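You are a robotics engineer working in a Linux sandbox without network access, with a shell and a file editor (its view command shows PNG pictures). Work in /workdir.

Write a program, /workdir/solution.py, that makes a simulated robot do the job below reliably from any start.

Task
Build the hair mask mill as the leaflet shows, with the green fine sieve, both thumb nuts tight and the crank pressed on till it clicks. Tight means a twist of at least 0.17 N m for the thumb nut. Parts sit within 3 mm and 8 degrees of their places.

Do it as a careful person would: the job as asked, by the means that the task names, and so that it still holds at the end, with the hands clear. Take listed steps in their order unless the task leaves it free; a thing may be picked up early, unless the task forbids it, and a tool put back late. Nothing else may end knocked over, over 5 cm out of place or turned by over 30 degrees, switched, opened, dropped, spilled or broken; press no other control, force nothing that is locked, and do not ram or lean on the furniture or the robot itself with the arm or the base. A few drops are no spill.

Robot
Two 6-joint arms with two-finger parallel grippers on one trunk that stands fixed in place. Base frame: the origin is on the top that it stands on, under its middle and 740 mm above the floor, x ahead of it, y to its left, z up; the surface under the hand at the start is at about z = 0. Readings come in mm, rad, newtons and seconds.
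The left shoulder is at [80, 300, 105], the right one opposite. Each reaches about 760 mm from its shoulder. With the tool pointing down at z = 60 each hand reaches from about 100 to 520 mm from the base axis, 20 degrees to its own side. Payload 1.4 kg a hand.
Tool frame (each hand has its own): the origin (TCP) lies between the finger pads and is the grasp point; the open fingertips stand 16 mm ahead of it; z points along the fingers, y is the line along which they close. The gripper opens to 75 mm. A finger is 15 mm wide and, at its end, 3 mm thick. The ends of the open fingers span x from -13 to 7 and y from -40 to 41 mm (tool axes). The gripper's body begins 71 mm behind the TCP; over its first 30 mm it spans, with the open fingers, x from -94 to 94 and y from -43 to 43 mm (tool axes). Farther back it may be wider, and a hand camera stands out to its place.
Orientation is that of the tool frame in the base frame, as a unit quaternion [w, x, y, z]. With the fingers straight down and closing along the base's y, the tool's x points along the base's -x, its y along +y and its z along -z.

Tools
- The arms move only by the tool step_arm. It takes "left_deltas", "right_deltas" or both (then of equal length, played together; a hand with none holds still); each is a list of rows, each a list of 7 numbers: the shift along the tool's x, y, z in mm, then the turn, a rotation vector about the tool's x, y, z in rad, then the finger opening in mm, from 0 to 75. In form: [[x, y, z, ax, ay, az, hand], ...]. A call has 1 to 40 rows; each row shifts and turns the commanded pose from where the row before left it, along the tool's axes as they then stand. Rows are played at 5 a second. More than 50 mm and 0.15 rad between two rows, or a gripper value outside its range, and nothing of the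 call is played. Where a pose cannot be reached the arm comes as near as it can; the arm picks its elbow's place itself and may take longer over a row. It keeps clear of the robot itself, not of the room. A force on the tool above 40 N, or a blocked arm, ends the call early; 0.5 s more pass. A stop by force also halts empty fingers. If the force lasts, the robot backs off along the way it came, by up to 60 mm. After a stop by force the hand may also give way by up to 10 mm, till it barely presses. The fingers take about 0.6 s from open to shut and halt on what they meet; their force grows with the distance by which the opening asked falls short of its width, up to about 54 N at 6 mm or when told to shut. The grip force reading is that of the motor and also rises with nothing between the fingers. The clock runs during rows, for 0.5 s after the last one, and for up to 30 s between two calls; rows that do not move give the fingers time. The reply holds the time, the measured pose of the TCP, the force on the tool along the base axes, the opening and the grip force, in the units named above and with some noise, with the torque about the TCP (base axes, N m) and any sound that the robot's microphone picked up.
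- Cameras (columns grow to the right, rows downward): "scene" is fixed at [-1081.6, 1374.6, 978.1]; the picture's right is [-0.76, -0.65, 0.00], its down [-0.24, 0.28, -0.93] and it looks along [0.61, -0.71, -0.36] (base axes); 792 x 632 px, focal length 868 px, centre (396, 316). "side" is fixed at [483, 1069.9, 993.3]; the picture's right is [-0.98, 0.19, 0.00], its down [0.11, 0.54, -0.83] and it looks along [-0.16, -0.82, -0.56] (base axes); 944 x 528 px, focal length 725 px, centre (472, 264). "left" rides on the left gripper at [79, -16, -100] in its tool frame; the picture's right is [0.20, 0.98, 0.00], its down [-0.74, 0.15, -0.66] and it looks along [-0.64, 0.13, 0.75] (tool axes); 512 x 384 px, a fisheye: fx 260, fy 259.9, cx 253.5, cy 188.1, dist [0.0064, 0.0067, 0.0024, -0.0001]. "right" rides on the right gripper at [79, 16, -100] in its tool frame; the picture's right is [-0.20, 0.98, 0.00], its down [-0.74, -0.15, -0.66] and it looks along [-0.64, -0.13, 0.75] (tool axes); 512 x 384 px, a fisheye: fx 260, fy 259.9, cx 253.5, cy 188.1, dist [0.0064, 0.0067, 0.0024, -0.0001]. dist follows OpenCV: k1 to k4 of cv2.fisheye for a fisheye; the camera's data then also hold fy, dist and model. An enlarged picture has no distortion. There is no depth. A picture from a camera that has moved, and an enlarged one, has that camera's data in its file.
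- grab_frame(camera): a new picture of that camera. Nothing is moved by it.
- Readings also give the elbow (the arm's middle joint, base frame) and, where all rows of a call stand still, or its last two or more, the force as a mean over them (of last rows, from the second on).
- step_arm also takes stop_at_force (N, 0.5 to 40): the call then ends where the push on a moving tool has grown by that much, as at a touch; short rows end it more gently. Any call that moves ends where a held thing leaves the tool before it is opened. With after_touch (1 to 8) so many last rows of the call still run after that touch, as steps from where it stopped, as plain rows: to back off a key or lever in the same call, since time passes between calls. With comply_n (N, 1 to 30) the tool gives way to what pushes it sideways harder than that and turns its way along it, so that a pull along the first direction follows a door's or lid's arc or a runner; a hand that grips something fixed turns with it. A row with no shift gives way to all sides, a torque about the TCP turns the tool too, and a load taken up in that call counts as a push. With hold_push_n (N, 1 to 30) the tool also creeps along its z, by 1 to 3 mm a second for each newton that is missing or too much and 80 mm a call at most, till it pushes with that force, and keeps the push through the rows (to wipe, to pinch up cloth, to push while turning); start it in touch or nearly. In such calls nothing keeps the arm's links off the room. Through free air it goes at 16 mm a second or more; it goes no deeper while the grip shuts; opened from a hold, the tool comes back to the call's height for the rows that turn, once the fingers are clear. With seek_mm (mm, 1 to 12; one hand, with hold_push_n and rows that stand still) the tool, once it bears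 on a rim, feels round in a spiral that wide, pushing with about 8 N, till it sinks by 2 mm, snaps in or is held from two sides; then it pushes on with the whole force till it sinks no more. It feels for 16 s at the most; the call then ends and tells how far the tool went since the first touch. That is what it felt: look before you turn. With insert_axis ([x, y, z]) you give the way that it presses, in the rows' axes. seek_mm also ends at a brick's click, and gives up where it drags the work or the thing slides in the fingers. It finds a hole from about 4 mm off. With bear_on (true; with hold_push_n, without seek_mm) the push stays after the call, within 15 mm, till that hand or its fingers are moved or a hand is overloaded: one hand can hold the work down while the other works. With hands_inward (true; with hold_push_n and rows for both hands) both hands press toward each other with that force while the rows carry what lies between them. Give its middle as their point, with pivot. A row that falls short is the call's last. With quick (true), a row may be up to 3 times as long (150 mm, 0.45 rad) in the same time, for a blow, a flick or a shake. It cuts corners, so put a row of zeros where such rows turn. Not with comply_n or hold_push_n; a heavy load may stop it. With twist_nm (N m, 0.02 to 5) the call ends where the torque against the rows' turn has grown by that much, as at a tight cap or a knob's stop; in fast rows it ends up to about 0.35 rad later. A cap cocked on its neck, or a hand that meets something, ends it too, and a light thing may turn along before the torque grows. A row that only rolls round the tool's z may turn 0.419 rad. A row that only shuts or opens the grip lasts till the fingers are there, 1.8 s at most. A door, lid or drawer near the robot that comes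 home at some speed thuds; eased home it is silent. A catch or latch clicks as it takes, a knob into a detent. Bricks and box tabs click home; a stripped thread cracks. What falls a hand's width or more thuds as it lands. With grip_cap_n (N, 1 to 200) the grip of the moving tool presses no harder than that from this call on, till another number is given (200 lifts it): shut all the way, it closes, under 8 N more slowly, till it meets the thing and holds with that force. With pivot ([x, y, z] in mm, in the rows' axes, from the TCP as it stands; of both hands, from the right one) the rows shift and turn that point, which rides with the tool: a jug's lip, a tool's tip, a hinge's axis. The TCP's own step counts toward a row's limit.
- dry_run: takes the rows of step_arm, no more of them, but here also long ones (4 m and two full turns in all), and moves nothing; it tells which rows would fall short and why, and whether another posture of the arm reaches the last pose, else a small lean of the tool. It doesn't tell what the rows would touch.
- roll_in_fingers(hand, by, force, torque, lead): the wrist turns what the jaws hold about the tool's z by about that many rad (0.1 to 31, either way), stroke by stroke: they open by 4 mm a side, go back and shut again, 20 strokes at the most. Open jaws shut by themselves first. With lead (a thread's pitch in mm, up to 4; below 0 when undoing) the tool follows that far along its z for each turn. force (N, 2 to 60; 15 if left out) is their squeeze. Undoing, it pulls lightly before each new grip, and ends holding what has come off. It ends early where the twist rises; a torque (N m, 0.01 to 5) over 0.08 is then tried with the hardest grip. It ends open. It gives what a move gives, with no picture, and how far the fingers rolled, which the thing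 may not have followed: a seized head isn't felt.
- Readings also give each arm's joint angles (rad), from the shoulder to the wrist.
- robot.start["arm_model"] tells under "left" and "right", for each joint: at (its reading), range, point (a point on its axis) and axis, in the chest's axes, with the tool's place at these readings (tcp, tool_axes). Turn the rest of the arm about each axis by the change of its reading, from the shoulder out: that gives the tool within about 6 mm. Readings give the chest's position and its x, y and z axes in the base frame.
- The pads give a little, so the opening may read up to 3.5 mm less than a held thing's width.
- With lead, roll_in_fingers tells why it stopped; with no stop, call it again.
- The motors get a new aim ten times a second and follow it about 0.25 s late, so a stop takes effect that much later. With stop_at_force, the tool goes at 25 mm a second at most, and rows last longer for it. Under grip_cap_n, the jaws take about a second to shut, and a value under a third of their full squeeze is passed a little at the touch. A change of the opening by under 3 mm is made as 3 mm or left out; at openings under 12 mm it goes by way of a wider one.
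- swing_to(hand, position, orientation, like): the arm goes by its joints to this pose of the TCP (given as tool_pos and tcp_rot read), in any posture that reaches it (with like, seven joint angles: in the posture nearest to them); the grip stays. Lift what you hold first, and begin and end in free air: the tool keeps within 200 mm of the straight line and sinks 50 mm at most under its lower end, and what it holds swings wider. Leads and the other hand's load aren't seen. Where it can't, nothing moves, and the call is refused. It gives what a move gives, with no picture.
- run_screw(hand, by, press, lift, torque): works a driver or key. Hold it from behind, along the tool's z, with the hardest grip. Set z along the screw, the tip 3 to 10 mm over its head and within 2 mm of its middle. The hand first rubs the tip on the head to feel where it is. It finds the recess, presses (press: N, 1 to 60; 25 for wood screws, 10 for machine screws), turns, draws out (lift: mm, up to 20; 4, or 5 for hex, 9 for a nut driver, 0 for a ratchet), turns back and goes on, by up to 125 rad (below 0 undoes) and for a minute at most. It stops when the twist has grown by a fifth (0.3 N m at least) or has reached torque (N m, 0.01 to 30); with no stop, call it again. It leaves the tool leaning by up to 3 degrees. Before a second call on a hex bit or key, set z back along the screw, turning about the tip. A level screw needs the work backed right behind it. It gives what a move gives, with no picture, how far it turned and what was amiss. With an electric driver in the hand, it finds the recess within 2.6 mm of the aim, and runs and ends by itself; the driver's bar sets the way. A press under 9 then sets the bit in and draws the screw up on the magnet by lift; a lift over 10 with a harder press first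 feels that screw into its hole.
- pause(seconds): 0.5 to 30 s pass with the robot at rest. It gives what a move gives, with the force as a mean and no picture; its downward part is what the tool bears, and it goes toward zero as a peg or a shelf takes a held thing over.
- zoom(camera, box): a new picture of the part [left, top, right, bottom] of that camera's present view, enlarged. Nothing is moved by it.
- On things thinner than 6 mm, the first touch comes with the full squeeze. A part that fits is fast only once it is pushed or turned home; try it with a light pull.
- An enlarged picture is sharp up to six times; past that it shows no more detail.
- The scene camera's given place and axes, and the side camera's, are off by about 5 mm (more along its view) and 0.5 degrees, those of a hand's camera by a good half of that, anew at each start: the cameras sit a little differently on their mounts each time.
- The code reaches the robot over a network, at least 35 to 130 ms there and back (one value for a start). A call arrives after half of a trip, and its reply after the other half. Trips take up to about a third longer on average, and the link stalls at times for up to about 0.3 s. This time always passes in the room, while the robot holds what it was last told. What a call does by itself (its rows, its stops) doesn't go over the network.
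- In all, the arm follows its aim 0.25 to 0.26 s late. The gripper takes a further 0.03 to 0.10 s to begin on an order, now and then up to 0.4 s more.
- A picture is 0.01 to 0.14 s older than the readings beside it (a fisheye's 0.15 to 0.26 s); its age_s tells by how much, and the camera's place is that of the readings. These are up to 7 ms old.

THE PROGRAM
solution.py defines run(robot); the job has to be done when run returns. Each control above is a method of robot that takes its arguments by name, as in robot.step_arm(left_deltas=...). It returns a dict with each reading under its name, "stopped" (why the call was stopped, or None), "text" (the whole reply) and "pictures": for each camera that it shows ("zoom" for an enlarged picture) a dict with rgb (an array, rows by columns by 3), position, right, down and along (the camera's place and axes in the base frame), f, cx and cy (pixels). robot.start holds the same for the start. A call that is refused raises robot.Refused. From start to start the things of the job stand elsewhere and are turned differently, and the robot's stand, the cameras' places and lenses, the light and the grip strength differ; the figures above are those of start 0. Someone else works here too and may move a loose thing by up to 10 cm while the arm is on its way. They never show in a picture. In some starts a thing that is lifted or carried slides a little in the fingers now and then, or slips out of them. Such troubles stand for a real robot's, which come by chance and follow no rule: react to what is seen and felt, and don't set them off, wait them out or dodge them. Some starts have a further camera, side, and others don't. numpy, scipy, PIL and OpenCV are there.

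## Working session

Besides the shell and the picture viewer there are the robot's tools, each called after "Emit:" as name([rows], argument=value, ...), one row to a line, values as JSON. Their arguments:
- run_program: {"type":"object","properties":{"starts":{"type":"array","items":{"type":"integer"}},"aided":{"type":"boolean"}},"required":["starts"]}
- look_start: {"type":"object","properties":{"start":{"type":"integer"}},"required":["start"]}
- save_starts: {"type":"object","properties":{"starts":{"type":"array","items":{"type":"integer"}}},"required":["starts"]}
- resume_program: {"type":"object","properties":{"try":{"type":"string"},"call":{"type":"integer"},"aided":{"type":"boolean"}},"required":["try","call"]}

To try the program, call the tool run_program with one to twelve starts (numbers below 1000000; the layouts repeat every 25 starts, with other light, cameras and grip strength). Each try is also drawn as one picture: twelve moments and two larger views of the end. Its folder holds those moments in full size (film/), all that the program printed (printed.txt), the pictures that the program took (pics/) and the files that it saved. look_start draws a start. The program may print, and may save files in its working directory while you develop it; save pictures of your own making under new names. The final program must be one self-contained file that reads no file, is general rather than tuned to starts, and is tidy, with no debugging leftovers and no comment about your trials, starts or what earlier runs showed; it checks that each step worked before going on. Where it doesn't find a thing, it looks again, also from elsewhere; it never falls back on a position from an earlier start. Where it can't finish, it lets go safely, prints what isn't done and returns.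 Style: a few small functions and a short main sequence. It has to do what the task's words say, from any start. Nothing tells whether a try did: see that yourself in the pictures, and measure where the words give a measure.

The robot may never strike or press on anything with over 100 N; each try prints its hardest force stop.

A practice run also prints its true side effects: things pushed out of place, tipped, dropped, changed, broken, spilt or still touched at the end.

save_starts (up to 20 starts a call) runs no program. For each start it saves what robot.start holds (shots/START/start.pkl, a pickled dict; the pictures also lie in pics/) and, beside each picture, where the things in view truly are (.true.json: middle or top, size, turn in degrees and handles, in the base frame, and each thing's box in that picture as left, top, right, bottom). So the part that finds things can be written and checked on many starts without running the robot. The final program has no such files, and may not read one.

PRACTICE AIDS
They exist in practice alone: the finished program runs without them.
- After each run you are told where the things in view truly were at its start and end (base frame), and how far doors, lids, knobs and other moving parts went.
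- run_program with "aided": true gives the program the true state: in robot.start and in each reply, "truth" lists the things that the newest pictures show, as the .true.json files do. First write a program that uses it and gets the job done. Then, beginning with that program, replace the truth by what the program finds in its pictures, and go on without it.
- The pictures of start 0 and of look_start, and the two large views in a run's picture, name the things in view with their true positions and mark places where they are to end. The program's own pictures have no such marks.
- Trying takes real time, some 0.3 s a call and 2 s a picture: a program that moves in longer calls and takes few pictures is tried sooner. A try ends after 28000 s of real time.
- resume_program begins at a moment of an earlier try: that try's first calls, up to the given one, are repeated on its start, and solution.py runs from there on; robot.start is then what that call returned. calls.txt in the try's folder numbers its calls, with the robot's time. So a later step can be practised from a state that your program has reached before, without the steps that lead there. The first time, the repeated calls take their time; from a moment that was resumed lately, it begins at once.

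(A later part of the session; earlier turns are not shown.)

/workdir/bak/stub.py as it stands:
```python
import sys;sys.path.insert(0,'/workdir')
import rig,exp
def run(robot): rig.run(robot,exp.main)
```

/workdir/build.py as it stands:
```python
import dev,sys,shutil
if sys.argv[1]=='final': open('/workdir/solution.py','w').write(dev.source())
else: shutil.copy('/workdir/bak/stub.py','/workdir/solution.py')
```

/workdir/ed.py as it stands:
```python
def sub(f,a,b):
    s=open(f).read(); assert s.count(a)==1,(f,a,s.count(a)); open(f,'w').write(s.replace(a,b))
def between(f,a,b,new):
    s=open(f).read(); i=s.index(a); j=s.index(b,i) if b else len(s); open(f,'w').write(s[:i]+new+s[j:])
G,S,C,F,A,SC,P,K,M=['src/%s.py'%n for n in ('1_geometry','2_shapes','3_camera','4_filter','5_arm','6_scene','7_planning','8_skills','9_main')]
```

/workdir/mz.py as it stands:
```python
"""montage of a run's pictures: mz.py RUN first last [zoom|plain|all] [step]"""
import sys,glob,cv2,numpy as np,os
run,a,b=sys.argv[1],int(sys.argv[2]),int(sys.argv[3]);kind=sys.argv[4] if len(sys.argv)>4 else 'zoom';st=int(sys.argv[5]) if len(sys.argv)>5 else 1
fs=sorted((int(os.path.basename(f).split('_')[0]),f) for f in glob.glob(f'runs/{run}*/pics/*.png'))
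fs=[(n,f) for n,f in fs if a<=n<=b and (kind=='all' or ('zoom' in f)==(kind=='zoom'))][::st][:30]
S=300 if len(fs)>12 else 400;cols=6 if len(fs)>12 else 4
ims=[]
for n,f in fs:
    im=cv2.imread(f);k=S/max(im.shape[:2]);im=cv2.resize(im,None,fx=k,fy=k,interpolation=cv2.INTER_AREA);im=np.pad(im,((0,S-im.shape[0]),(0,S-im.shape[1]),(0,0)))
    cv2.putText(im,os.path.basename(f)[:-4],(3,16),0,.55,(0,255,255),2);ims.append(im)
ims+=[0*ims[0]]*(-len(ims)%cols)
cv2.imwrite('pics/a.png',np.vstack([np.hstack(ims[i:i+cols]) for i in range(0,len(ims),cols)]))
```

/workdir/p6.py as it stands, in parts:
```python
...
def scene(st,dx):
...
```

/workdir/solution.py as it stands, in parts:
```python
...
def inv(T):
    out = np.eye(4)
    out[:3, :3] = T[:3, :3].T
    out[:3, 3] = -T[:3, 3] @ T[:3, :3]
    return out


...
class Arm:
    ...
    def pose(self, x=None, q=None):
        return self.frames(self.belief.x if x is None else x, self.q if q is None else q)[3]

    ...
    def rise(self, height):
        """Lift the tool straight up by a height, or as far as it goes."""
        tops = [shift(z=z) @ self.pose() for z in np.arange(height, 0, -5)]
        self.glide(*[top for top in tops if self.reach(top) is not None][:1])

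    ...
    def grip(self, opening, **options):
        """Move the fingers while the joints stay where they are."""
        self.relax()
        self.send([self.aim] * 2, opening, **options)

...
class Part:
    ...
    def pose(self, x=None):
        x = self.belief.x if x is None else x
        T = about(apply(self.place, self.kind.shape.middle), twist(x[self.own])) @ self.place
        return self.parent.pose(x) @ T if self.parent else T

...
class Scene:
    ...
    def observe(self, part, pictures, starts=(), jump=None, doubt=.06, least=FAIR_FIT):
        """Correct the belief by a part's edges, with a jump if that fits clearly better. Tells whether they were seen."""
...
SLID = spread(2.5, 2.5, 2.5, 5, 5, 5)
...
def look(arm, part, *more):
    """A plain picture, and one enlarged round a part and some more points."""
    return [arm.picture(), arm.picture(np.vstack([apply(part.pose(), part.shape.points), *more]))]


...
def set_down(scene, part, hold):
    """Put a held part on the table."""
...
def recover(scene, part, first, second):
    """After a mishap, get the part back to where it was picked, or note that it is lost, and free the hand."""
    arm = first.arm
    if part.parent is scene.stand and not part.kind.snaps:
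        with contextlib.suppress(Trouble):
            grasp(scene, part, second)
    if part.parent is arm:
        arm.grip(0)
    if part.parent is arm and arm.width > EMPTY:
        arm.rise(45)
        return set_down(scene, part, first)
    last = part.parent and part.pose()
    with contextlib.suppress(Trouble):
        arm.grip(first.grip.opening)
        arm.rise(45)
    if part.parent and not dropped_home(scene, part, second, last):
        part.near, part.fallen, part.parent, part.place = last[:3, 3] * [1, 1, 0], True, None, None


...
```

Emit:
run_program(starts=[837,902,910,920,921,916,912,908,906,913,917,901])

```text
start 837: the program ran to its end; ended at 1249 s after 847 calls; force stops 0; side effects: none; picture: runs/056_start837/film.png
truly, at the start (base frame, mm): catch cup middle [236.0, -353.0, 29.0], turned 83.0 degrees; mill hopper middle [344.0, -197.0, 23.0], turned -17.0 degrees; fine sieve middle [126.0, -75.0, 13.0], turned -5.0 degrees; mill paddle middle [105.0, -172.0, 36.0], turned -171.0 degrees; bridge bar middle [225.0, 230.0, 5.0], turned 143.0 degrees; spacer ring middle [303.0, -343.0, 5.0], turned -136.0 degrees; thumb nut middle [428.0, 56.0, 7.0], turned -124.0 degrees; thumb nut middle [121.0, 35.0, 7.0], turned -78.0 degrees; crank middle [358.0, 232.0, 10.0], turned 168.0 degrees; thumb screw middle [346.0, 348.0, 16.0], turned -90.0 degrees; yellow comb row middle [361.0, 411.0, 21.0], turned -90.0 degrees; red comb row middle [361.0, 447.0, 21.0], turned -90.0 degrees; blue comb row middle [361.0, 483.0, 21.0], turned -90.0 degrees; leaflet middle [566.0, -119.0, 133.0], turned -91.0 degrees; green comb row middle [361.0, 519.0, 21.0], turned -90.0 degrees; brush back middle [241.0, 462.0, 16.0],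 turned -90.0 degrees
truly, at the end (base frame, mm): catch cup middle [283.0, 47.0, 43.0], turned -128.0 degrees; mill hopper middle [282.0, 49.0, 97.0], turned 90.0 degrees; fine sieve middle [281.0, 48.0, 90.0], turned 29.0 degrees; mill paddle middle [278.0, 48.0, 116.0], turned -92.0 degrees; bridge bar middle [281.0, 47.0, 125.0], turned 90.0 degrees; spacer ring middle [281.0, 47.0, 134.0], turned -120.0 degrees; thumb nut middle [282.0, 108.0, 137.0], turned -121.0 degrees; thumb nut middle [282.0, -12.0, 137.0], turned 142.0 degrees; crank middle [281.0, 30.0, 159.0], turned -90.0 degrees; thumb screw middle [346.0, 348.0, 16.0], turned -90.0 degrees; yellow comb row middle [361.0, 411.0, 21.0], turned -90.0 degrees; brush back middle [241.0, 462.0, 16.0], turned -90.0 degrees; red comb row middle [361.0, 447.0, 21.0], turned -90.0 degrees; blue comb row middle [361.0, 483.0, 21.0], turned -90.0 degrees; coarse sieve middle [216.0, -102.0, 13.0], turned -90.0 degrees; mill stand middle [282.0, 48.0, 70.0], turned -90.0 degrees
The mill is built.

start 902: the program ran to its end; ended at 1138 s after 757 calls; force stops 0; side effects: none; picture: runs/056_start902/film.png
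truly, at the start (base frame, mm): catch cup middle [449.0, -147.0, 29.0], turned -85.0 degrees; mill hopper middle [406.0, -269.0, 23.0], turned -22.0 degrees; fine sieve middle [357.0, -136.0, 13.0], turned -85.0 degrees; mill paddle middle [234.0, -408.0, 36.0], turned -171.0 degrees; bridge bar middle [424.0, 11.0, 5.0], turned -81.0 degrees; spacer ring middle [193.0, -229.0, 5.0], turned -34.0 degrees; thumb nut middle [174.0, 75.0, 7.0], turned -69.0 degrees; thumb nut middle [434.0, 183.0, 7.0], turned -122.0 degrees; crank middle [192.0, 5.0, 10.0], turned -124.0 degrees; thumb screw middle [396.0, 298.0, 16.0], turned -90.0 degrees; yellow comb row middle [411.0, 361.0, 21.0], turned -90.0 degrees; red comb row middle [411.0, 397.0, 21.0], turned -90.0 degrees; blue comb row middle [411.0, 433.0, 21.0], turned -90.0 degrees; brush back middle [291.0, 412.0, 16.0], turned -90.0 degrees; green comb row middle [411.0, 469.0, 21.0], turned -90.0 degrees; coarse sieve middle [266.0, -152.0, 13.0], turned -90.0 degrees
truly, at the end (base frame, mm): catch cup middle [331.0, -2.0, 43.0], turned -5.0 degrees; mill hopper middle [332.0, -1.0, 97.0], turned 90.0 degrees; fine sieve middle [331.0, -2.0, 90.0], turned -85.0 degrees; mill paddle middle [328.0, -2.0, 116.0], turned -91.0 degrees; bridge bar middle [332.0, -2.0, 125.0], turned -90.0 degrees; spacer ring middle [331.0, -2.0, 134.0], turned 117.0 degrees; thumb nut middle [331.0, -62.0, 137.0], turned -135.0 degrees; thumb nut middle [331.0, 58.0, 137.0], turned 156.0 degrees; crank middle [331.0, -20.0, 159.0], turned -91.0 degrees; brush back middle [291.0, 412.0, 16.0], turned -90.0 degrees; thumb screw middle [396.0, 298.0, 16.0], turned -90.0 degrees; yellow comb row middle [411.0, 361.0, 21.0], turned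 -90.0 degrees; red comb row middle [411.0, 397.0, 21.0], turned -90.0 degrees; coarse sieve middle [266.0, -152.0, 13.0], turned -90.0 degrees; blue comb row middle [411.0, 433.0, 21.0], turned -90.0 degrees; green comb row middle [411.0, 469.0, 21.0], turned -90.0 degrees
The mill is built.

start 910: the program ran to its end; ended at 1497 s after 1011 calls; force stops 0; side effects: none; picture: runs/056_start910/film.png
truly, at the start (base frame, mm): catch cup middle [478.0, -407.0, 29.0], turned -52.0 degrees; mill hopper middle [350.0, -268.0, 23.0], turned -19.0 degrees; fine sieve middle [204.0, 63.0, 13.0], turned 107.0 degrees; mill paddle middle [491.0, -222.0, 36.0], turned 84.0 degrees; bridge bar middle [460.0, -84.0, 5.0], turned -61.0 degrees; thumb nut middle [404.0, 153.0, 7.0], turned 63.0 degrees; thumb nut middle [226.0, 189.0, 7.0], turned 146.0 degrees; crank middle [477.0, 86.0, 10.0], turned 108.0 degrees; thumb screw middle [396.0, 298.0, 16.0], turned -90.0 degrees; yellow comb row middle [411.0, 361.0, 21.0], turned -90.0 degrees; red comb row middle [411.0, 397.0, 21.0], turned -90.0 degrees; blue comb row middle [411.0, 433.0, 21.0], turned -90.0 degrees; brush back middle [291.0, 412.0, 16.0], turned -90.0 degrees; green comb row middle [411.0, 469.0, 21.0], turned -90.0 degrees; coarse sieve middle [266.0, -152.0, 13.0], turned -90.0 degrees; leaflet middle [633.0, -122.0, 133.0], turned -90.0 degrees
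truly, at the end (base frame, mm): catch cup middle [330.0, -1.0, 43.0], turned 99.0 degrees; mill hopper middle [331.0, -1.0, 97.0], turned 89.0 degrees; fine sieve middle [332.0, -2.0, 90.0], turned 103.0 degrees; mill paddle middle [334.0, 1.0, 116.0], turned 150.0 degrees; bridge bar middle [331.0, -2.0, 125.0], turned -90.0 degrees; spacer ring middle [332.0, -2.0, 134.0], turned -63.0 degrees; thumb nut middle [331.0, -62.0, 137.0], turned 12.0 degrees; thumb nut middle [332.0, 58.0, 137.0], turned 77.0 degrees; crank middle [332.0, -19.0, 159.0], turned -90.0 degrees; brush back middle [291.0, 412.0, 16.0], turned -90.0 degrees; coarse sieve middle [266.0, -152.0, 13.0], turned -90.0 degrees; thumb screw middle [396.0, 298.0, 16.0], turned -90.0 degrees; yellow comb row middle [411.0, 361.0, 21.0], turned -90.0 degrees; red comb row middle [411.0, 397.0, 21.0], turned -90.0 degrees; blue comb row middle [411.0, 433.0, 21.0], turned -90.0 degrees; green comb row middle [411.0, 469.0, 21.0], turned -90.0 degrees
Trying again: the cup does not go on.
Trying again: the left arm was stopped: stopped in row 7 (left hand): the held thing left the tool; the commanded pose is now the measured one.
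The mill is built.

start 920: the program ran to its end; ended at 1224 s after 799 calls; force stops 0; side effects: none; picture: runs/056_start920/film.png
truly, at the start (base frame, mm): catch cup middle [366.0, -259.0, 29.0], turned -154.0 degrees; mill hopper middle [382.0, -490.0, 23.0], turned 142.0 degrees; fine sieve middle [178.0, -70.0, 13.0], turned 114.0 degrees; mill paddle middle [96.0, -443.0, 36.0], turned -26.0 degrees; bridge bar middle [462.0, 13.0, 5.0], turned 5.0 degrees; spacer ring middle [177.0, -327.0, 5.0], turned 89.0 degrees; thumb nut middle [142.0, 2.0, 7.0], turned -81.0 degrees; thumb nut middle [130.0, -153.0, 7.0], turned 90.0 degrees; crank middle [317.0, 111.0, 10.0], turned 33.0 degrees; red comb row middle [411.0, 297.0, 21.0], turned -90.0 degrees; yellow comb row middle [411.0, 261.0, 21.0], turned -90.0 degrees; blue comb row middle [411.0, 333.0, 21.0], turned -90.0 degrees; green comb row middle [411.0, 369.0, 21.0], turned -90.0 degrees; thumb screw middle [396.0, 198.0, 16.0], turned -90.0 degrees; brush back middle [291.0, 312.0, 16.0], turned -90.0 degrees; coarse sieve middle [266.0, -252.0, 13.0], turned -90.0 degrees
truly, at the end (base frame, mm): catch cup middle [330.0, -102.0, 43.0], turned -82.0 degrees; mill hopper middle [331.0, -101.0, 97.0], turned -91.0 degrees; fine sieve middle [332.0, -102.0, 90.0], turned 80.0 degrees; mill paddle middle [334.0, -99.0, 116.0], turned 148.0 degrees; bridge bar middle [332.0, -101.0, 125.0], turned 90.0 degrees; spacer ring middle [332.0, -102.0, 134.0], turned 51.0 degrees; thumb nut middle [331.0, -162.0, 137.0], turned -168.0 degrees; thumb nut middle [331.0, -42.0, 137.0], turned 50.0 degrees; crank middle [332.0, -119.0, 159.0], turned -91.0 degrees; brush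 back middle [291.0, 312.0, 16.0], turned -90.0 degrees; coarse sieve middle [266.0, -252.0, 13.0], turned -90.0 degrees; thumb screw middle [396.0, 198.0, 16.0], turned -90.0 degrees; red comb row middle [411.0, 297.0, 21.0], turned -90.0 degrees; blue comb row middle [411.0, 333.0, 21.0], turned -90.0 degrees; yellow comb row middle [411.0, 261.0, 21.0], turned -90.0 degrees; green comb row middle [411.0, 369.0, 21.0], turned -90.0 degrees
The mill is built.

start 921: the program ran to its end; ended at 1283 s after 831 calls; force stops 0; side effects: none; picture: runs/056_start921/film.png
truly, at the start (base frame, mm): catch cup middle [173.0, -539.0, 29.0], turned 103.0 degrees; mill hopper middle [351.0, -458.0, 23.0], turned -9.0 degrees; fine sieve middle [403.0, -610.0, 13.0], turned -122.0 degrees; mill paddle middle [296.0, -623.0, 36.0], turned -9.0 degrees; bridge bar middle [425.0, -238.0, 5.0], turned 92.0 degrees; spacer ring middle [473.0, -494.0, 5.0], turned -126.0 degrees; thumb nut middle [275.0, -48.0, 7.0], turned 178.0 degrees; thumb nut middle [541.0, -118.0, 7.0], turned 37.0 degrees; crank middle [217.0, -139.0, 10.0], turned -105.0 degrees; green comb row middle [411.0, 269.0, 21.0], turned -90.0 degrees; blue comb row middle [411.0, 233.0, 21.0], turned -90.0 degrees; red comb row middle [411.0, 197.0, 21.0], turned -90.0 degrees; brush frame middle [423.0, 403.0, 4.0], turned 2.0 degrees; brush back middle [291.0, 212.0, 16.0], turned -90.0 degrees; yellow comb row middle [411.0, 161.0, 21.0], turned -90.0 degrees; brush cushion middle [283.0, 403.0, 6.0], turned -5.0 degrees
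truly, at the end (base frame, mm): catch cup middle [329.0, -202.0, 43.0], turned -105.0 degrees; mill hopper middle [331.0, -203.0, 97.0], turned 90.0 degrees; fine sieve middle [331.0, -202.0, 90.0], turned -109.0 degrees; mill paddle middle [332.0, -206.0, 116.0], turned 31.0 degrees; bridge bar middle [331.0, -202.0, 125.0], turned -90.0 degrees; spacer ring middle [330.0, -202.0, 134.0], turned -131.0 degrees; thumb nut middle [330.0, -262.0, 137.0], turned 115.0 degrees; thumb nut middle [331.0, -142.0, 137.0], turned 45.0 degrees; crank middle [331.0, -220.0, 159.0], turned -90.0 degrees; coarse sieve middle [266.0, -352.0, 13.0], turned -90.0 degrees; mill stand middle [330.0, -202.0, 70.0], turned -90.0 degrees; brush back middle [291.0, 212.0, 16.0], turned -90.0 degrees; brush cushion middle [283.0, 403.0, 6.0], turned -5.0 degrees; green comb row middle [411.0, 269.0, 21.0], turned -90.0 degrees; blue comb row middle [411.0, 233.0, 21.0], turned -90.0 degrees; red comb row middle [411.0, 197.0, 21.0], turned -90.0 degrees
Trying again: the cup is not where it was.
Trying again: the hopper does not go down.
Trying again: the fine sieve does not go down.
The mill is built.

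start 916: the program ran to its end; ended at 1239 s after 842 calls; force stops 1, the hardest at 40 N; side effects: none; picture: runs/056_start916/film.png
truly, at the start (base frame, mm): catch cup middle [441.0, 61.0, 29.0], turned -57.0 degrees; mill hopper middle [310.0, -305.0, 23.0], turned -3.0 degrees; fine sieve middle [355.0, -195.0, 13.0], turned -92.0 degrees; mill paddle middle [495.0, -441.0, 36.0], turned -118.0 degrees; bridge bar middle [171.0, 28.0, 5.0], turned -68.0 degrees; spacer ring middle [192.0, -238.0, 5.0], turned -31.0 degrees; thumb nut middle [496.0, -27.0, 7.0], turned 130.0 degrees; thumb nut middle [448.0, -33.0, 7.0], turned 157.0 degrees; crank middle [206.0, 162.0, 10.0], turned -70.0 degrees; yellow comb row middle [411.0, 311.0, 21.0], turned -90.0 degrees; thumb screw middle [396.0, 248.0, 16.0], turned -90.0 degrees; red comb row middle [411.0, 347.0, 21.0], turned -90.0 degrees; blue comb row middle [411.0, 383.0, 21.0], turned -90.0 degrees; green comb row middle [411.0, 419.0, 21.0], turned -90.0 degrees; brush back middle [291.0, 362.0, 16.0], turned -90.0 degrees; coarse sieve middle [266.0, -202.0, 13.0], turned -90.0 degrees
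truly, at the end (base frame, mm): catch cup middle [329.0, -53.0, 43.0], turned -84.0 degrees; mill hopper middle [330.0, -53.0, 97.0], turned 89.0 degrees; fine sieve middle [330.0, -52.0, 90.0], turned -77.0 degrees; mill paddle middle [328.0, -51.0, 116.0], turned -91.0 degrees; bridge bar middle [330.0, -52.0, 125.0], turned -91.0 degrees; spacer ring middle [331.0, -52.0, 134.0], turned 61.0 degrees; thumb nut middle [331.0, 7.0, 137.0], turned 139.0 degrees; thumb nut middle [329.0, -113.0, 137.0], turned 136.0 degrees; crank middle [331.0, -69.0, 159.0], turned -91.0 degrees; brush back middle [291.0, 362.0, 16.0], turned -90.0 degrees; coarse sieve middle [266.0, -202.0, 13.0], turned -90.0 degrees; thumb screw middle [396.0, 248.0, 16.0], turned -90.0 degrees; yellow comb row middle [411.0, 311.0, 21.0], turned -90.0 degrees; red comb row middle [411.0, 347.0, 21.0], turned -90.0 degrees; blue comb row middle [411.0, 383.0, 21.0], turned -90.0 degrees; green comb row middle [411.0, 419.0, 21.0], turned -90.0 degrees
Trying again: the left arm was stopped: stopped in row 3 (left hand): the force on the tool passed its limit at 40 N (the readings are from after the stop); the commanded pose is now the measured one.
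The mill is built.

start 912: the program ran to its end; ended at 1313 s after 888 calls; force stops 0; side effects: none; picture: runs/056_start912/film.png
truly, at the start (base frame, mm): catch cup middle [236.0, -353.0, 29.0], turned 83.0 degrees; mill hopper middle [344.0, -197.0, 23.0], turned -17.0 degrees; fine sieve middle [126.0, -75.0, 13.0], turned -5.0 degrees; mill paddle middle [105.0, -172.0, 36.0], turned -171.0 degrees; bridge bar middle [225.0, 230.0, 5.0], turned 143.0 degrees; spacer ring middle [303.0, -343.0, 5.0], turned -136.0 degrees; thumb nut middle [428.0, 56.0, 7.0], turned -124.0 degrees; thumb nut middle [121.0, 35.0, 7.0], turned -78.0 degrees; crank middle [358.0, 232.0, 10.0], turned 168.0 degrees; thumb screw middle [346.0, 348.0, 16.0], turned -90.0 degrees; yellow comb row middle [361.0, 411.0, 21.0], turned -90.0 degrees; red comb row middle [361.0, 447.0, 21.0], turned -90.0 degrees; blue comb row middle [361.0, 483.0, 21.0], turned -90.0 degrees; leaflet middle [566.0, -119.0, 133.0], turned -91.0 degrees; green comb row middle [361.0, 519.0, 21.0], turned -90.0 degrees; brush back middle [241.0, 462.0, 16.0], turned -90.0 degrees
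truly, at the end (base frame, mm): catch cup middle [280.0, 47.0, 43.0], turned 143.0 degrees; mill hopper middle [280.0, 49.0, 97.0], turned 90.0 degrees; fine sieve middle [281.0, 48.0, 90.0], turned 30.0 degrees; mill paddle middle [277.0, 48.0, 116.0], turned -89.0 degrees; bridge bar middle [280.0, 48.0, 125.0], turned 90.0 degrees; spacer ring middle [282.0, 48.0, 134.0], turned -120.0 degrees; thumb nut middle [281.0, -12.0, 137.0], turned -175.0 degrees; thumb nut middle [281.0, 108.0, 137.0], turned -148.0 degrees; crank middle [281.0, 30.0, 159.0], turned -89.0 degrees; thumb screw middle [346.0, 348.0, 16.0], turned -90.0 degrees; yellow comb row middle [361.0, 411.0, 21.0], turned -90.0 degrees; brush back middle [241.0, 462.0, 16.0], turned -90.0 degrees; red comb row middle [361.0, 447.0, 21.0], turned -90.0 degrees; blue comb row middle [361.0, 483.0, 21.0], turned -90.0 degrees; coarse sieve middle [216.0, -102.0, 13.0], turned -90.0 degrees; mill stand middle [281.0, 48.0, 70.0], turned -90.0 degrees
Trying again: the hopper is not where it was.
Trying again: the left arm was stopped: stopped in row 6 (left hand): the held thing left the tool; the commanded pose is now the measured one.
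Trying again: the left arm was stopped: stopped in row 28 (left hand): the held thing left the tool; the commanded pose is now the measured one.
The mill is built.

start 908: the program ran to its end; ended at 326 s after 200 calls; force stops 3, the hardest at 40 N; side effects: none; picture: runs/056_start908/film.png
truly, at the start (base frame, mm): catch cup middle [483.0, -397.0, 29.0], turned 73.0 degrees; mill hopper middle [406.0, -207.0, 23.0], turned -71.0 degrees; fine sieve middle [326.0, -430.0, 13.0], turned -76.0 degrees; mill paddle middle [179.0, -416.0, 36.0], turned 25.0 degrees; bridge bar middle [191.0, 23.0, 5.0], turned -104.0 degrees; spacer ring middle [182.0, -272.0, 5.0], turned -152.0 degrees; thumb nut middle [480.0, 90.0, 7.0], turned -139.0 degrees; thumb nut middle [462.0, -69.0, 7.0], turned 150.0 degrees; crank middle [471.0, 171.0, 10.0], turned 137.0 degrees; thumb screw middle [396.0, 298.0, 16.0], turned -90.0 degrees; yellow comb row middle [411.0, 361.0, 21.0], turned -90.0 degrees; red comb row middle [411.0, 397.0, 21.0], turned -90.0 degrees; blue comb row middle [411.0, 433.0, 21.0], turned -90.0 degrees; brush back middle [291.0, 412.0, 16.0], turned -90.0 degrees; green comb row middle [411.0, 469.0, 21.0], turned -90.0 degrees; coarse sieve middle [266.0, -152.0, 13.0], turned -90.0 degrees
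truly, at the end (base frame, mm): catch cup middle [331.0, -2.0, 43.0], turned 138.0 degrees; mill hopper middle [332.0, -1.0, 97.0], turned -90.0 degrees; fine sieve middle [361.0, -416.0, 13.0], turned -67.0 degrees; mill paddle middle [179.0, -416.0, 36.0], turned 25.0 degrees; bridge bar middle [191.0, 23.0, 5.0], turned -104.0 degrees; spacer ring middle [182.0, -272.0, 5.0], turned -152.0 degrees; thumb nut middle [480.0, 90.0, 7.0], turned -139.0 degrees; thumb nut middle [462.0, -69.0, 7.0], turned 150.0 degrees; crank middle [471.0, 171.0, 10.0], turned 137.0 degrees; brush back middle [291.0, 412.0, 16.0], turned -90.0 degrees; thumb screw middle [396.0, 298.0, 16.0], turned -90.0 degrees; coarse sieve middle [266.0, -152.0, 13.0], turned -90.0 degrees; yellow comb row middle [411.0, 361.0, 21.0], turned -90.0 degrees; red comb row middle [411.0, 397.0, 21.0], turned -90.0 degrees; blue comb row middle [411.0, 433.0, 21.0], turned -90.0 degrees; green comb row middle [411.0, 469.0, 21.0], turned -90.0 degrees
Trying again: the fine sieve does not go down.
Trying again: the right arm was stopped: stopped in row 34 (right hand): the force on the tool passed its limit at 40 N (the readings are from after the stop); the commanded pose is now the measured one.
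Trying again: the right arm was stopped: stopped in row 8 (right hand): the force on the tool passed its limit at 40 N (the readings are from after the stop); the commanded pose is now the measured one.
Stopped: the right arm was stopped: stopped in row 15 (right hand): the force on the tool passed its limit at 40 N (the readings are from after the stop); the commanded pose is now the measured one.
Not done: fine sieve, paddle, bridge bar, thumb nut, thumb nut, spacer ring, crank.

start 906: the program ran to its end; ended at 1252 s after 874 calls; force stops 0; side effects: none; picture: runs/056_start906/film.png
truly, at the start (base frame, mm): catch cup middle [381.0, -147.0, 29.0], turned 62.0 degrees; mill hopper middle [292.0, -316.0, 23.0], turned 92.0 degrees; fine sieve middle [186.0, -104.0, 13.0], turned 4.0 degrees; mill paddle middle [160.0, -349.0, 36.0], turned -105.0 degrees; bridge bar middle [449.0, 91.0, 5.0], turned -54.0 degrees; spacer ring middle [422.0, -34.0, 5.0], turned -8.0 degrees; thumb nut middle [256.0, 112.0, 7.0], turned -151.0 degrees; thumb nut middle [320.0, 201.0, 7.0], turned -166.0 degrees; crank middle [139.0, 47.0, 10.0], turned -74.0 degrees; thumb screw middle [396.0, 298.0, 16.0], turned -90.0 degrees; yellow comb row middle [411.0, 361.0, 21.0], turned -90.0 degrees; red comb row middle [411.0, 397.0, 21.0], turned -90.0 degrees; blue comb row middle [411.0, 433.0, 21.0], turned -90.0 degrees; brush back middle [291.0, 412.0, 16.0], turned -90.0 degrees; green comb row middle [411.0, 469.0, 21.0], turned -90.0 degrees; coarse sieve middle [266.0, -152.0, 13.0], turned -90.0 degrees
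truly, at the end (base frame, mm): catch cup middle [331.0, -2.0, 43.0], turned 121.0 degrees; mill hopper middle [331.0, -1.0, 97.0], turned -91.0 degrees; fine sieve middle [331.0, -1.0, 90.0], turned -15.0 degrees; mill paddle middle [333.0, -4.0, 116.0], turned 31.0 degrees; bridge bar middle [332.0, -1.0, 125.0], turned -91.0 degrees; spacer ring middle [331.0, -2.0, 134.0], turned -119.0 degrees; thumb nut middle [330.0, -62.0, 137.0], turned 145.0 degrees; thumb nut middle [332.0, 58.0, 137.0], turned 137.0 degrees; crank middle [331.0, -19.0, 159.0], turned -90.0 degrees; brush back middle [291.0, 412.0, 16.0], turned -90.0 degrees; coarse sieve middle [266.0, -152.0, 13.0], turned -90.0 degrees; thumb screw middle [396.0, 298.0, 16.0], turned -90.0 degrees; yellow comb row middle [411.0, 361.0, 21.0], turned -90.0 degrees; red comb row middle [411.0, 397.0, 21.0], turned -90.0 degrees; blue comb row middle [411.0, 433.0, 21.0], turned -90.0 degrees; green comb row middle [411.0, 469.0, 21.0], turned -90.0 degrees
The mill is built.

start 913: the program ran to its end; ended at 1186 s after 770 calls; force stops 0; side effects: none; picture: runs/056_start913/film.png
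truly, at the start (base frame, mm): catch cup middle [428.0, -329.0, 29.0], turned -8.0 degrees; mill hopper middle [304.0, -209.0, 23.0], turned -6.0 degrees; fine sieve middle [328.0, -80.0, 13.0], turned -168.0 degrees; mill paddle middle [160.0, -258.0, 36.0], turned -106.0 degrees; bridge bar middle [417.0, 80.0, 5.0], turned 100.0 degrees; thumb nut middle [49.0, 106.0, 7.0], turned 140.0 degrees; thumb nut middle [446.0, 274.0, 7.0], turned 147.0 degrees; crank middle [184.0, 46.0, 10.0], turned -100.0 degrees; thumb screw middle [346.0, 348.0, 16.0], turned -90.0 degrees; yellow comb row middle [361.0, 411.0, 21.0], turned -90.0 degrees; red comb row middle [361.0, 447.0, 21.0], turned -90.0 degrees; blue comb row middle [361.0, 483.0, 21.0], turned -90.0 degrees; green comb row middle [361.0, 519.0, 21.0], turned -90.0 degrees; brush back middle [241.0, 462.0, 16.0], turned -90.0 degrees; leaflet middle [583.0, -72.0, 133.0], turned -90.0 degrees; leaflet middle [583.0, 518.0, 133.0], turned -90.0 degrees
truly, at the end (base frame, mm): catch cup middle [280.0, 48.0, 43.0], turned 75.0 degrees; mill hopper middle [280.0, 48.0, 97.0], turned 89.0 degrees; fine sieve middle [280.0, 47.0, 90.0], turned -162.0 degrees; mill paddle middle [278.0, 47.0, 116.0], turned -90.0 degrees; bridge bar middle [281.0, 47.0, 125.0], turned 89.0 degrees; spacer ring middle [281.0, 47.0, 134.0], turned 172.0 degrees; thumb nut middle [280.0, -12.0, 137.0], turned 68.0 degrees; thumb nut middle [281.0, 108.0, 137.0], turned 115.0 degrees; crank middle [281.0, 30.0, 159.0], turned -91.0 degrees; thumb screw middle [346.0, 348.0, 16.0], turned -90.0 degrees; yellow comb row middle [361.0, 411.0, 21.0], turned -90.0 degrees; brush back middle [241.0, 462.0, 16.0], turned -90.0 degrees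; red comb row middle [361.0, 447.0, 21.0], turned -90.0 degrees; coarse sieve middle [216.0, -102.0, 13.0], turned -90.0 degrees; blue comb row middle [361.0, 483.0, 21.0], turned -90.0 degrees; mill stand middle [280.0, 48.0, 70.0], turned -91.0 degrees
Trying again: the thumb nut is not where it was.
The mill is built.

start 917: the program ran to its end; ended at 1174 s after 792 calls; force stops 0; side effects: none; picture: runs/056_start917/film.png
truly, at the start (base frame, mm): catch cup middle [180.0, -46.0, 29.0], turned 88.0 degrees; mill hopper middle [335.0, -387.0, 23.0], turned 154.0 degrees; fine sieve middle [428.0, -255.0, 13.0], turned 154.0 degrees; mill paddle middle [175.0, -422.0, 36.0], turned -89.0 degrees; bridge bar middle [405.0, 110.0, 5.0], turned -135.0 degrees; spacer ring middle [455.0, -529.0, 5.0], turned -68.0 degrees; thumb nut middle [189.0, 31.0, 7.0], turned 108.0 degrees; thumb nut middle [501.0, -170.0, 7.0], turned 2.0 degrees; crank middle [199.0, 105.0, 10.0], turned -135.0 degrees; red comb row middle [411.0, 297.0, 21.0], turned -90.0 degrees; yellow comb row middle [411.0, 261.0, 21.0], turned -90.0 degrees; blue comb row middle [411.0, 333.0, 21.0], turned -90.0 degrees; green comb row middle [411.0, 369.0, 21.0], turned -90.0 degrees; thumb screw middle [396.0, 198.0, 16.0], turned -90.0 degrees; brush back middle [291.0, 312.0, 16.0], turned -90.0 degrees; coarse sieve middle [266.0, -252.0, 13.0], turned -90.0 degrees
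truly, at the end (base frame, mm): catch cup middle [329.0, -102.0, 43.0], turned 97.0 degrees; mill hopper middle [329.0, -102.0, 97.0], turned -89.0 degrees; fine sieve middle [329.0, -101.0, 90.0], turned 178.0 degrees; mill paddle middle [327.0, -101.0, 116.0], turned -89.0 degrees; bridge bar middle [330.0, -101.0, 125.0], turned -89.0 degrees; spacer ring middle [329.0, -101.0, 134.0], turned -2.0 degrees; thumb nut middle [331.0, -162.0, 137.0], turned 46.0 degrees; thumb nut middle [330.0, -42.0, 137.0], turned 25.0 degrees; crank middle [330.0, -118.0, 159.0], turned -90.0 degrees; coarse sieve middle [266.0, -252.0, 13.0], turned -90.0 degrees; brush back middle [291.0, 312.0, 16.0], turned -90.0 degrees; mill stand middle [330.0, -102.0, 70.0], turned -89.0 degrees; thumb screw middle [396.0, 198.0, 16.0], turned -90.0 degrees; red comb row middle [411.0, 297.0, 21.0], turned -90.0 degrees; yellow comb row middle [411.0, 261.0, 21.0], turned -90.0 degrees; blue comb row middle [411.0, 333.0, 21.0], turned -90.0 degrees
The mill is built.

start 901: the program ran to its end; ended at 1258 s after 839 calls; force stops 0; side effects: none; picture: runs/056_start901/film.png
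truly, at the start (base frame, mm): catch cup middle [136.0, -164.0, 29.0], turned -172.0 degrees; mill hopper middle [411.0, -319.0, 23.0], turned 153.0 degrees; fine sieve middle [380.0, -202.0, 13.0], turned 85.0 degrees; mill paddle middle [147.0, -426.0, 36.0], turned 162.0 degrees; bridge bar middle [205.0, 150.0, 5.0], turned -160.0 degrees; spacer ring middle [227.0, -294.0, 5.0], turned -87.0 degrees; thumb nut middle [344.0, 241.0, 7.0], turned 167.0 degrees; thumb nut middle [219.0, 41.0, 7.0], turned 9.0 degrees; crank middle [414.0, 173.0, 10.0], turned -119.0 degrees; thumb screw middle [396.0, 298.0, 16.0], turned -90.0 degrees; yellow comb row middle [411.0, 361.0, 21.0], turned -90.0 degrees; red comb row middle [411.0, 397.0, 21.0], turned -90.0 degrees; blue comb row middle [411.0, 433.0, 21.0], turned -90.0 degrees; brush back middle [291.0, 412.0, 16.0], turned -90.0 degrees; green comb row middle [411.0, 469.0, 21.0], turned -90.0 degrees; coarse sieve middle [266.0, -152.0, 13.0], turned -90.0 degrees
truly, at the end (base frame, mm): catch cup middle [331.0, -1.0, 43.0], turned -152.0 degrees; mill hopper middle [332.0, -3.0, 97.0], turned -90.0 degrees; fine sieve middle [332.0, -2.0, 90.0], turned 118.0 degrees; mill paddle middle [329.0, -1.0, 116.0], turned -89.0 degrees; bridge bar middle [332.0, -1.0, 125.0], turned -90.0 degrees; spacer ring middle [332.0, -2.0, 134.0], turned -36.0 degrees; thumb nut middle [331.0, 58.0, 137.0], turned 104.0 degrees; thumb nut middle [331.0, -62.0, 137.0], turned -5.0 degrees; crank middle [332.0, -19.0, 159.0], turned -89.0 degrees; brush back middle [291.0, 412.0, 16.0], turned -90.0 degrees; thumb screw middle [396.0, 298.0, 16.0], turned -90.0 degrees; coarse sieve middle [266.0, -152.0, 13.0], turned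 -90.0 degrees; yellow comb row middle [411.0, 361.0, 21.0], turned -90.0 degrees; red comb row middle [411.0, 397.0, 21.0], turned -90.0 degrees; blue comb row middle [411.0, 433.0, 21.0], turned -90.0 degrees; green comb row middle [411.0, 469.0, 21.0], turned -90.0 degrees
The mill is built.
```

```bash
cd /workdir; sed -n 135,200p runs/056_start908/calls.txt | tr '\n' ';'; ls runs/056_start908/pics | grep png | tail -32 | tr '\n' ' '; ./r mz.py 056_start908 150 260 all; for f in $(ls runs/056_start908/pics/*_right.json | tail -9); do echo $f $(cut -c1-140 $f); done
```

```text
135 223.6 s step_arm;136 223.8 s grab_frame;137 223.9 s zoom;138 225.5 s dry_run;139 225.6 s dry_run;140 226.7 s dry_run;141 235.3 s step_arm;142 236.3 s step_arm;143 237.1 s swing_to;144 237.3 s grab_frame;145 237.4 s zoom;146 239.1 s step_arm;147 239.2 s grab_frame;148 239.3 s zoom;149 240.8 s step_arm;150 241.7 s step_arm;151 243.3 s step_arm;152 244.9 s step_arm;153 245.1 s grab_frame;154 245.2 s zoom;155 246.2 s dry_run;156 252.8 s step_arm;157 253.7 s swing_to;158 253.8 s grab_frame;159 253.9 s zoom;160 257.0 s step_arm;161 257.1 s grab_frame;162 257.2 s zoom;163 259.8 s step_arm;164 261.0 s step_arm;165 262.3 s step_arm;166 263.5 s step_arm;167 264.7 s step_arm;168 264.9 s grab_frame;169 265.0 s zoom;170 267.2 s step_arm;171 267.3 s grab_frame;172 267.5 s zoom;173 275.2 s step_arm;174 277.4 s step_arm;175 278.4 s step_arm;176 279.4 s step_arm;177 282.1 s step_arm;178 282.9 s swing_to;179 283.9 s dry_run;180 291.2 s step_arm;181 292.2 s swing_to;182 293.0 s step_arm;183 294.0 s step_arm;184 296.2 s step_arm;185 296.8 s dry_run;186 299.0 s step_arm;187 299.9 s swing_to;188 300.9 s step_arm;189 302.0 s step_arm;190 304.4 s step_arm;191 305.0 s dry_run;192 308.4 s step_arm;193 309.3 s swing_to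;194 316.4 s step_arm;195 317.2 s step_arm;196 318.4 s step_arm;197 321.1 s step_arm;198 321.3 s dry_run;199 325.1 s step_arm;200 326.0 s swing_to;115_right.png 116_zoom.png 123_right.png 124_zoom.png 126_right.png 127_zoom.png 136_right.png 137_zoom.png 141_right.png 142_zoom.png 145_right.png 146_zoom.png 149_right.png 150_zoom.png 152_right.png 153_zoom.png 159_right.png 160_zoom.png 168_right.png 169_zoom.png 171_right.png 172_zoom.png 177_right.png 178_zoom.png 183_right.png 184_zoom.png 186_right.png 187_zoom.png 193_right.png 194_zoom.png 197_right.png 198_zoom.png runs/056_start908/pics/152_right.json {"position": [315.3, -191.6, 197.5], "right": [-0.9693, 0.2012, 0.1412], "down": [0.2019, 0.3243, 0.9242], "along": [0.1401, 0.9243, -0.355]
runs/056_start908/pics/159_right.json {"position": [314.3, -191.7, 193.0], "right": [-0.9738, 0.1971, 0.1131], "down": [0.1698, 0.3001, 0.9387], "along": [0.151, 0.9334, -0.3257]
runs/056_start908/pics/168_right.json {"position": [327.5, -307.0, 99.0], "right": [0.9947, -0.0435, 0.0932], "down": [-0.1026, -0.3399, 0.9349], "along": [-0.0089, -0.9394, -0.3
runs/056_start908/pics/171_right.json {"position": [327.2, -306.0, 81.8], "right": [0.9945, -0.0418, 0.0956], "down": [-0.1042, -0.3339, 0.9369], "along": [-0.0072, -0.9417, -0.3
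runs/056_start908/pics/177_right.json {"position": [327.9, -306.0, 97.7], "right": [0.9942, -0.0403, 0.0997], "down": [-0.1075, -0.333, 0.9368], "along": [-0.0046, -0.942, -0.335
runs/056_start908/pics/183_right.json {"position": [217.5, -51.6, 217.9], "right": [-0.3259, 0.9365, 0.1291], "down": [0.3786, 0.0042, 0.9256], "along": [0.8663, 0.3505, -0.3559]
runs/056_start908/pics/186_right.json {"position": [218.0, -50.9, 173.8], "right": [-0.3215, 0.9395, 0.1175], "down": [0.3769, 0.0131, 0.9261], "along": [0.8686, 0.3421, -0.3584]
runs/056_start908/pics/193_right.json {"position": [217.5, -48.5, 174.3], "right": [-0.2948, 0.9456, 0.1375], "down": [0.3768, -0.0171, 0.9261], "along": [0.8782, 0.3249, -0.3513
runs/056_start908/pics/197_right.json {"position": [219.0, -46.7, 164.5], "right": [-0.2923, 0.949, 0.1178], "down": [0.3977, 0.0087, 0.9174], "along": [0.8697, 0.3151, -0.3801],
```

View /workdir/pics/a.png

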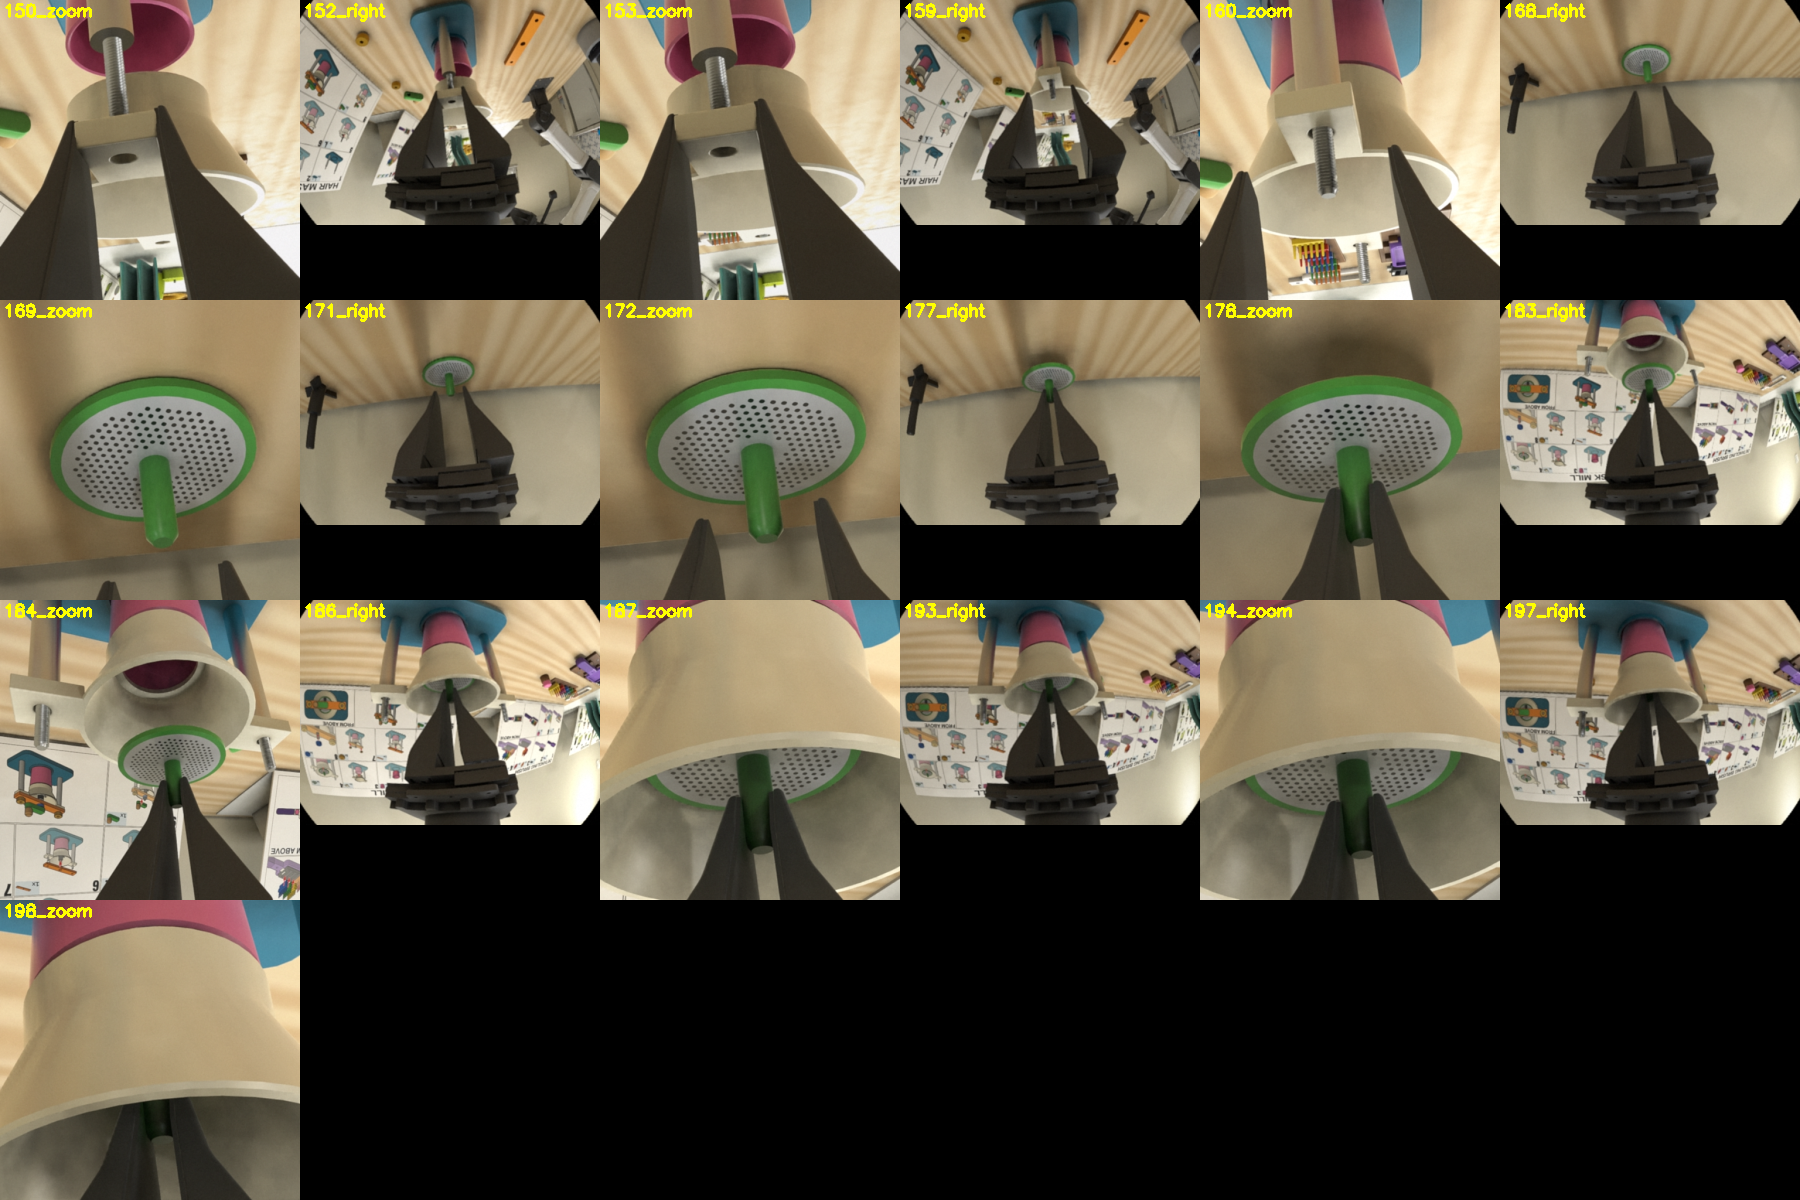

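View /workdir/runs/056_start908/film.png

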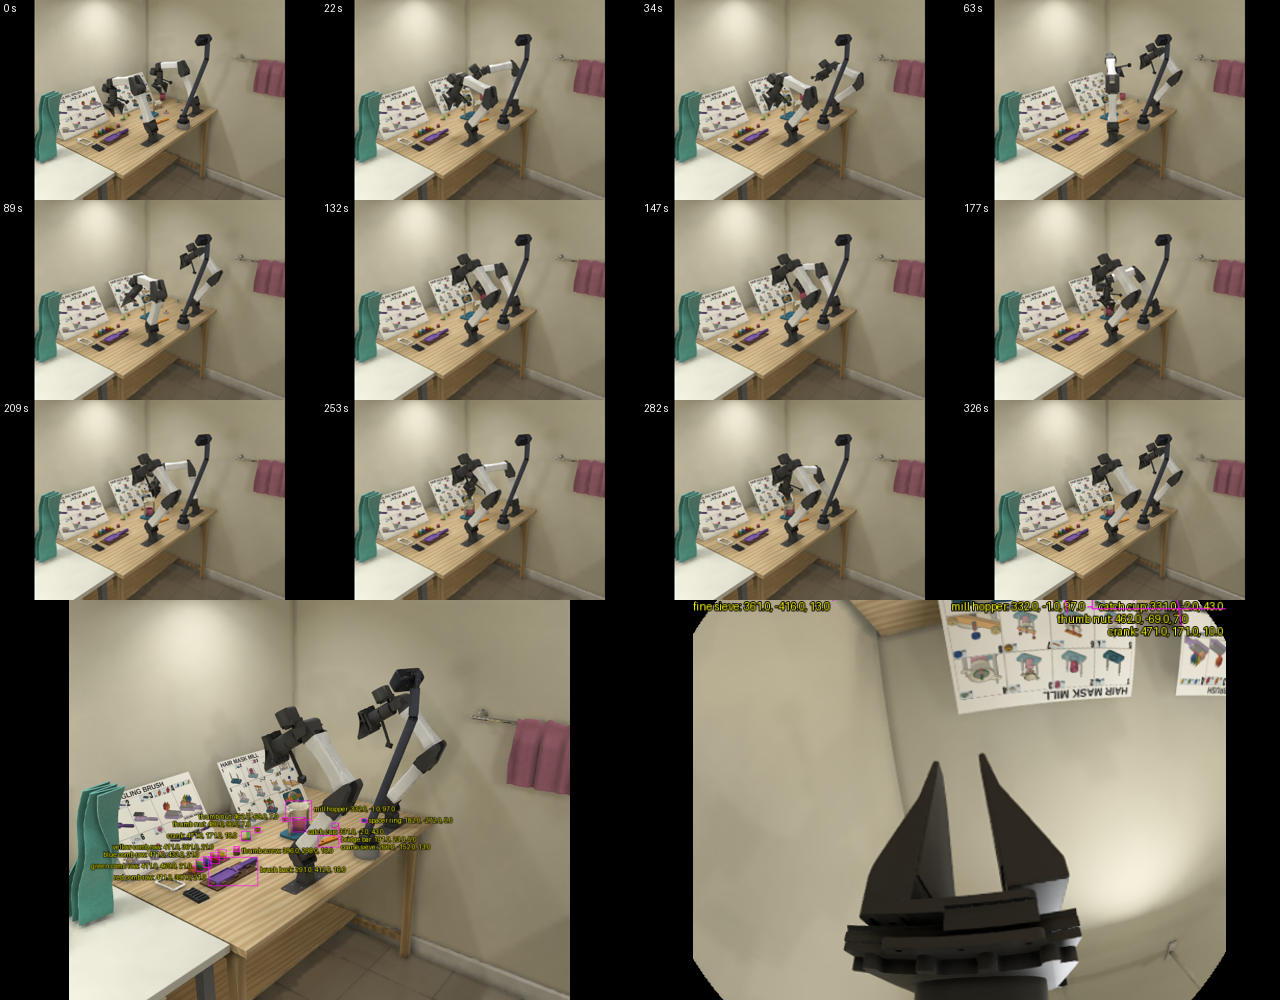

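```bash
cd /workdir; grep -n "def recover" src/*.py; cat > q2.py <<'EOF'
from ed import *
sub(M,'''        arm.rise(45)
        return set_down(scene, part, first)
''','''        arm.rise(45)
        scene.observe(part, look(arm, part), [arm.pose() @ inv(first.grip.tool)], 3 * SLID)  # it may have been hidden
        return set_down(scene, part, first)
''')
EOF
./r q2.py; ./r build.py final; cp -r src bak/c20; cp solution.py bak/sol_f.py; diff bak/sol_e.py solution.py; python -c "import solution"; tail -45 runs/056_start916/calls.txt | tr '\n' ';'; grep -n -i "stop" runs/056_start916/calls.txt | head; ./r mz.py 056_start916 1000 2000 plain; ls runs/056_start916/pics | tail -2
```

```text
src/9_main.py:14:def recover(scene, part, first, second):
1733a1734
>         scene.observe(part, look(arm, part), [arm.pose() @ inv(first.grip.tool)], 3 * SLID)  # it may have been hidden
798 1174.7 s step_arm;799 1175.5 s swing_to;800 1175.5 s dry_run;801 1175.6 s dry_run;802 1175.8 s dry_run;803 1184.4 s step_arm;804 1186.2 s step_arm;805 1186.9 s swing_to;806 1187.0 s grab_frame;807 1187.0 s zoom;808 1189.9 s step_arm;809 1190.0 s grab_frame;810 1190.0 s zoom;811 1191.5 s step_arm;812 1192.7 s step_arm;813 1193.8 s step_arm;814 1195.0 s step_arm;815 1195.7 s step_arm;816 1197.3 s step_arm;817 1198.9 s step_arm;818 1198.9 s grab_frame;819 1199.0 s zoom;820 1199.9 s dry_run;821 1206.6 s step_arm;822 1207.4 s swing_to;823 1207.4 s grab_frame;824 1207.5 s zoom;825 1214.3 s step_arm;826 1214.3 s grab_frame;827 1214.4 s zoom;828 1217.2 s step_arm;829 1217.2 s grab_frame;830 1217.3 s zoom;831 1220.6 s step_arm;832 1222.4 s step_arm;833 1224.0 s step_arm;834 1225.5 s step_arm;835 1226.7 s step_arm;836 1227.8 s step_arm;837 1230.4 s step_arm;838 1231.2 s swing_to;839 1231.2 s grab_frame;840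 1231.3 s zoom;841 1232.9 s dry_run;842 1238.7 s step_arm;894_zoom.json
894_zoom.png
Traceback (most recent call last):
  File "/workdir/mz.py", line 11, in <module>
    ims+=[0*ims[0]]*(-len(ims)%cols)
            ~~~^^^
IndexError: list index out of range
```

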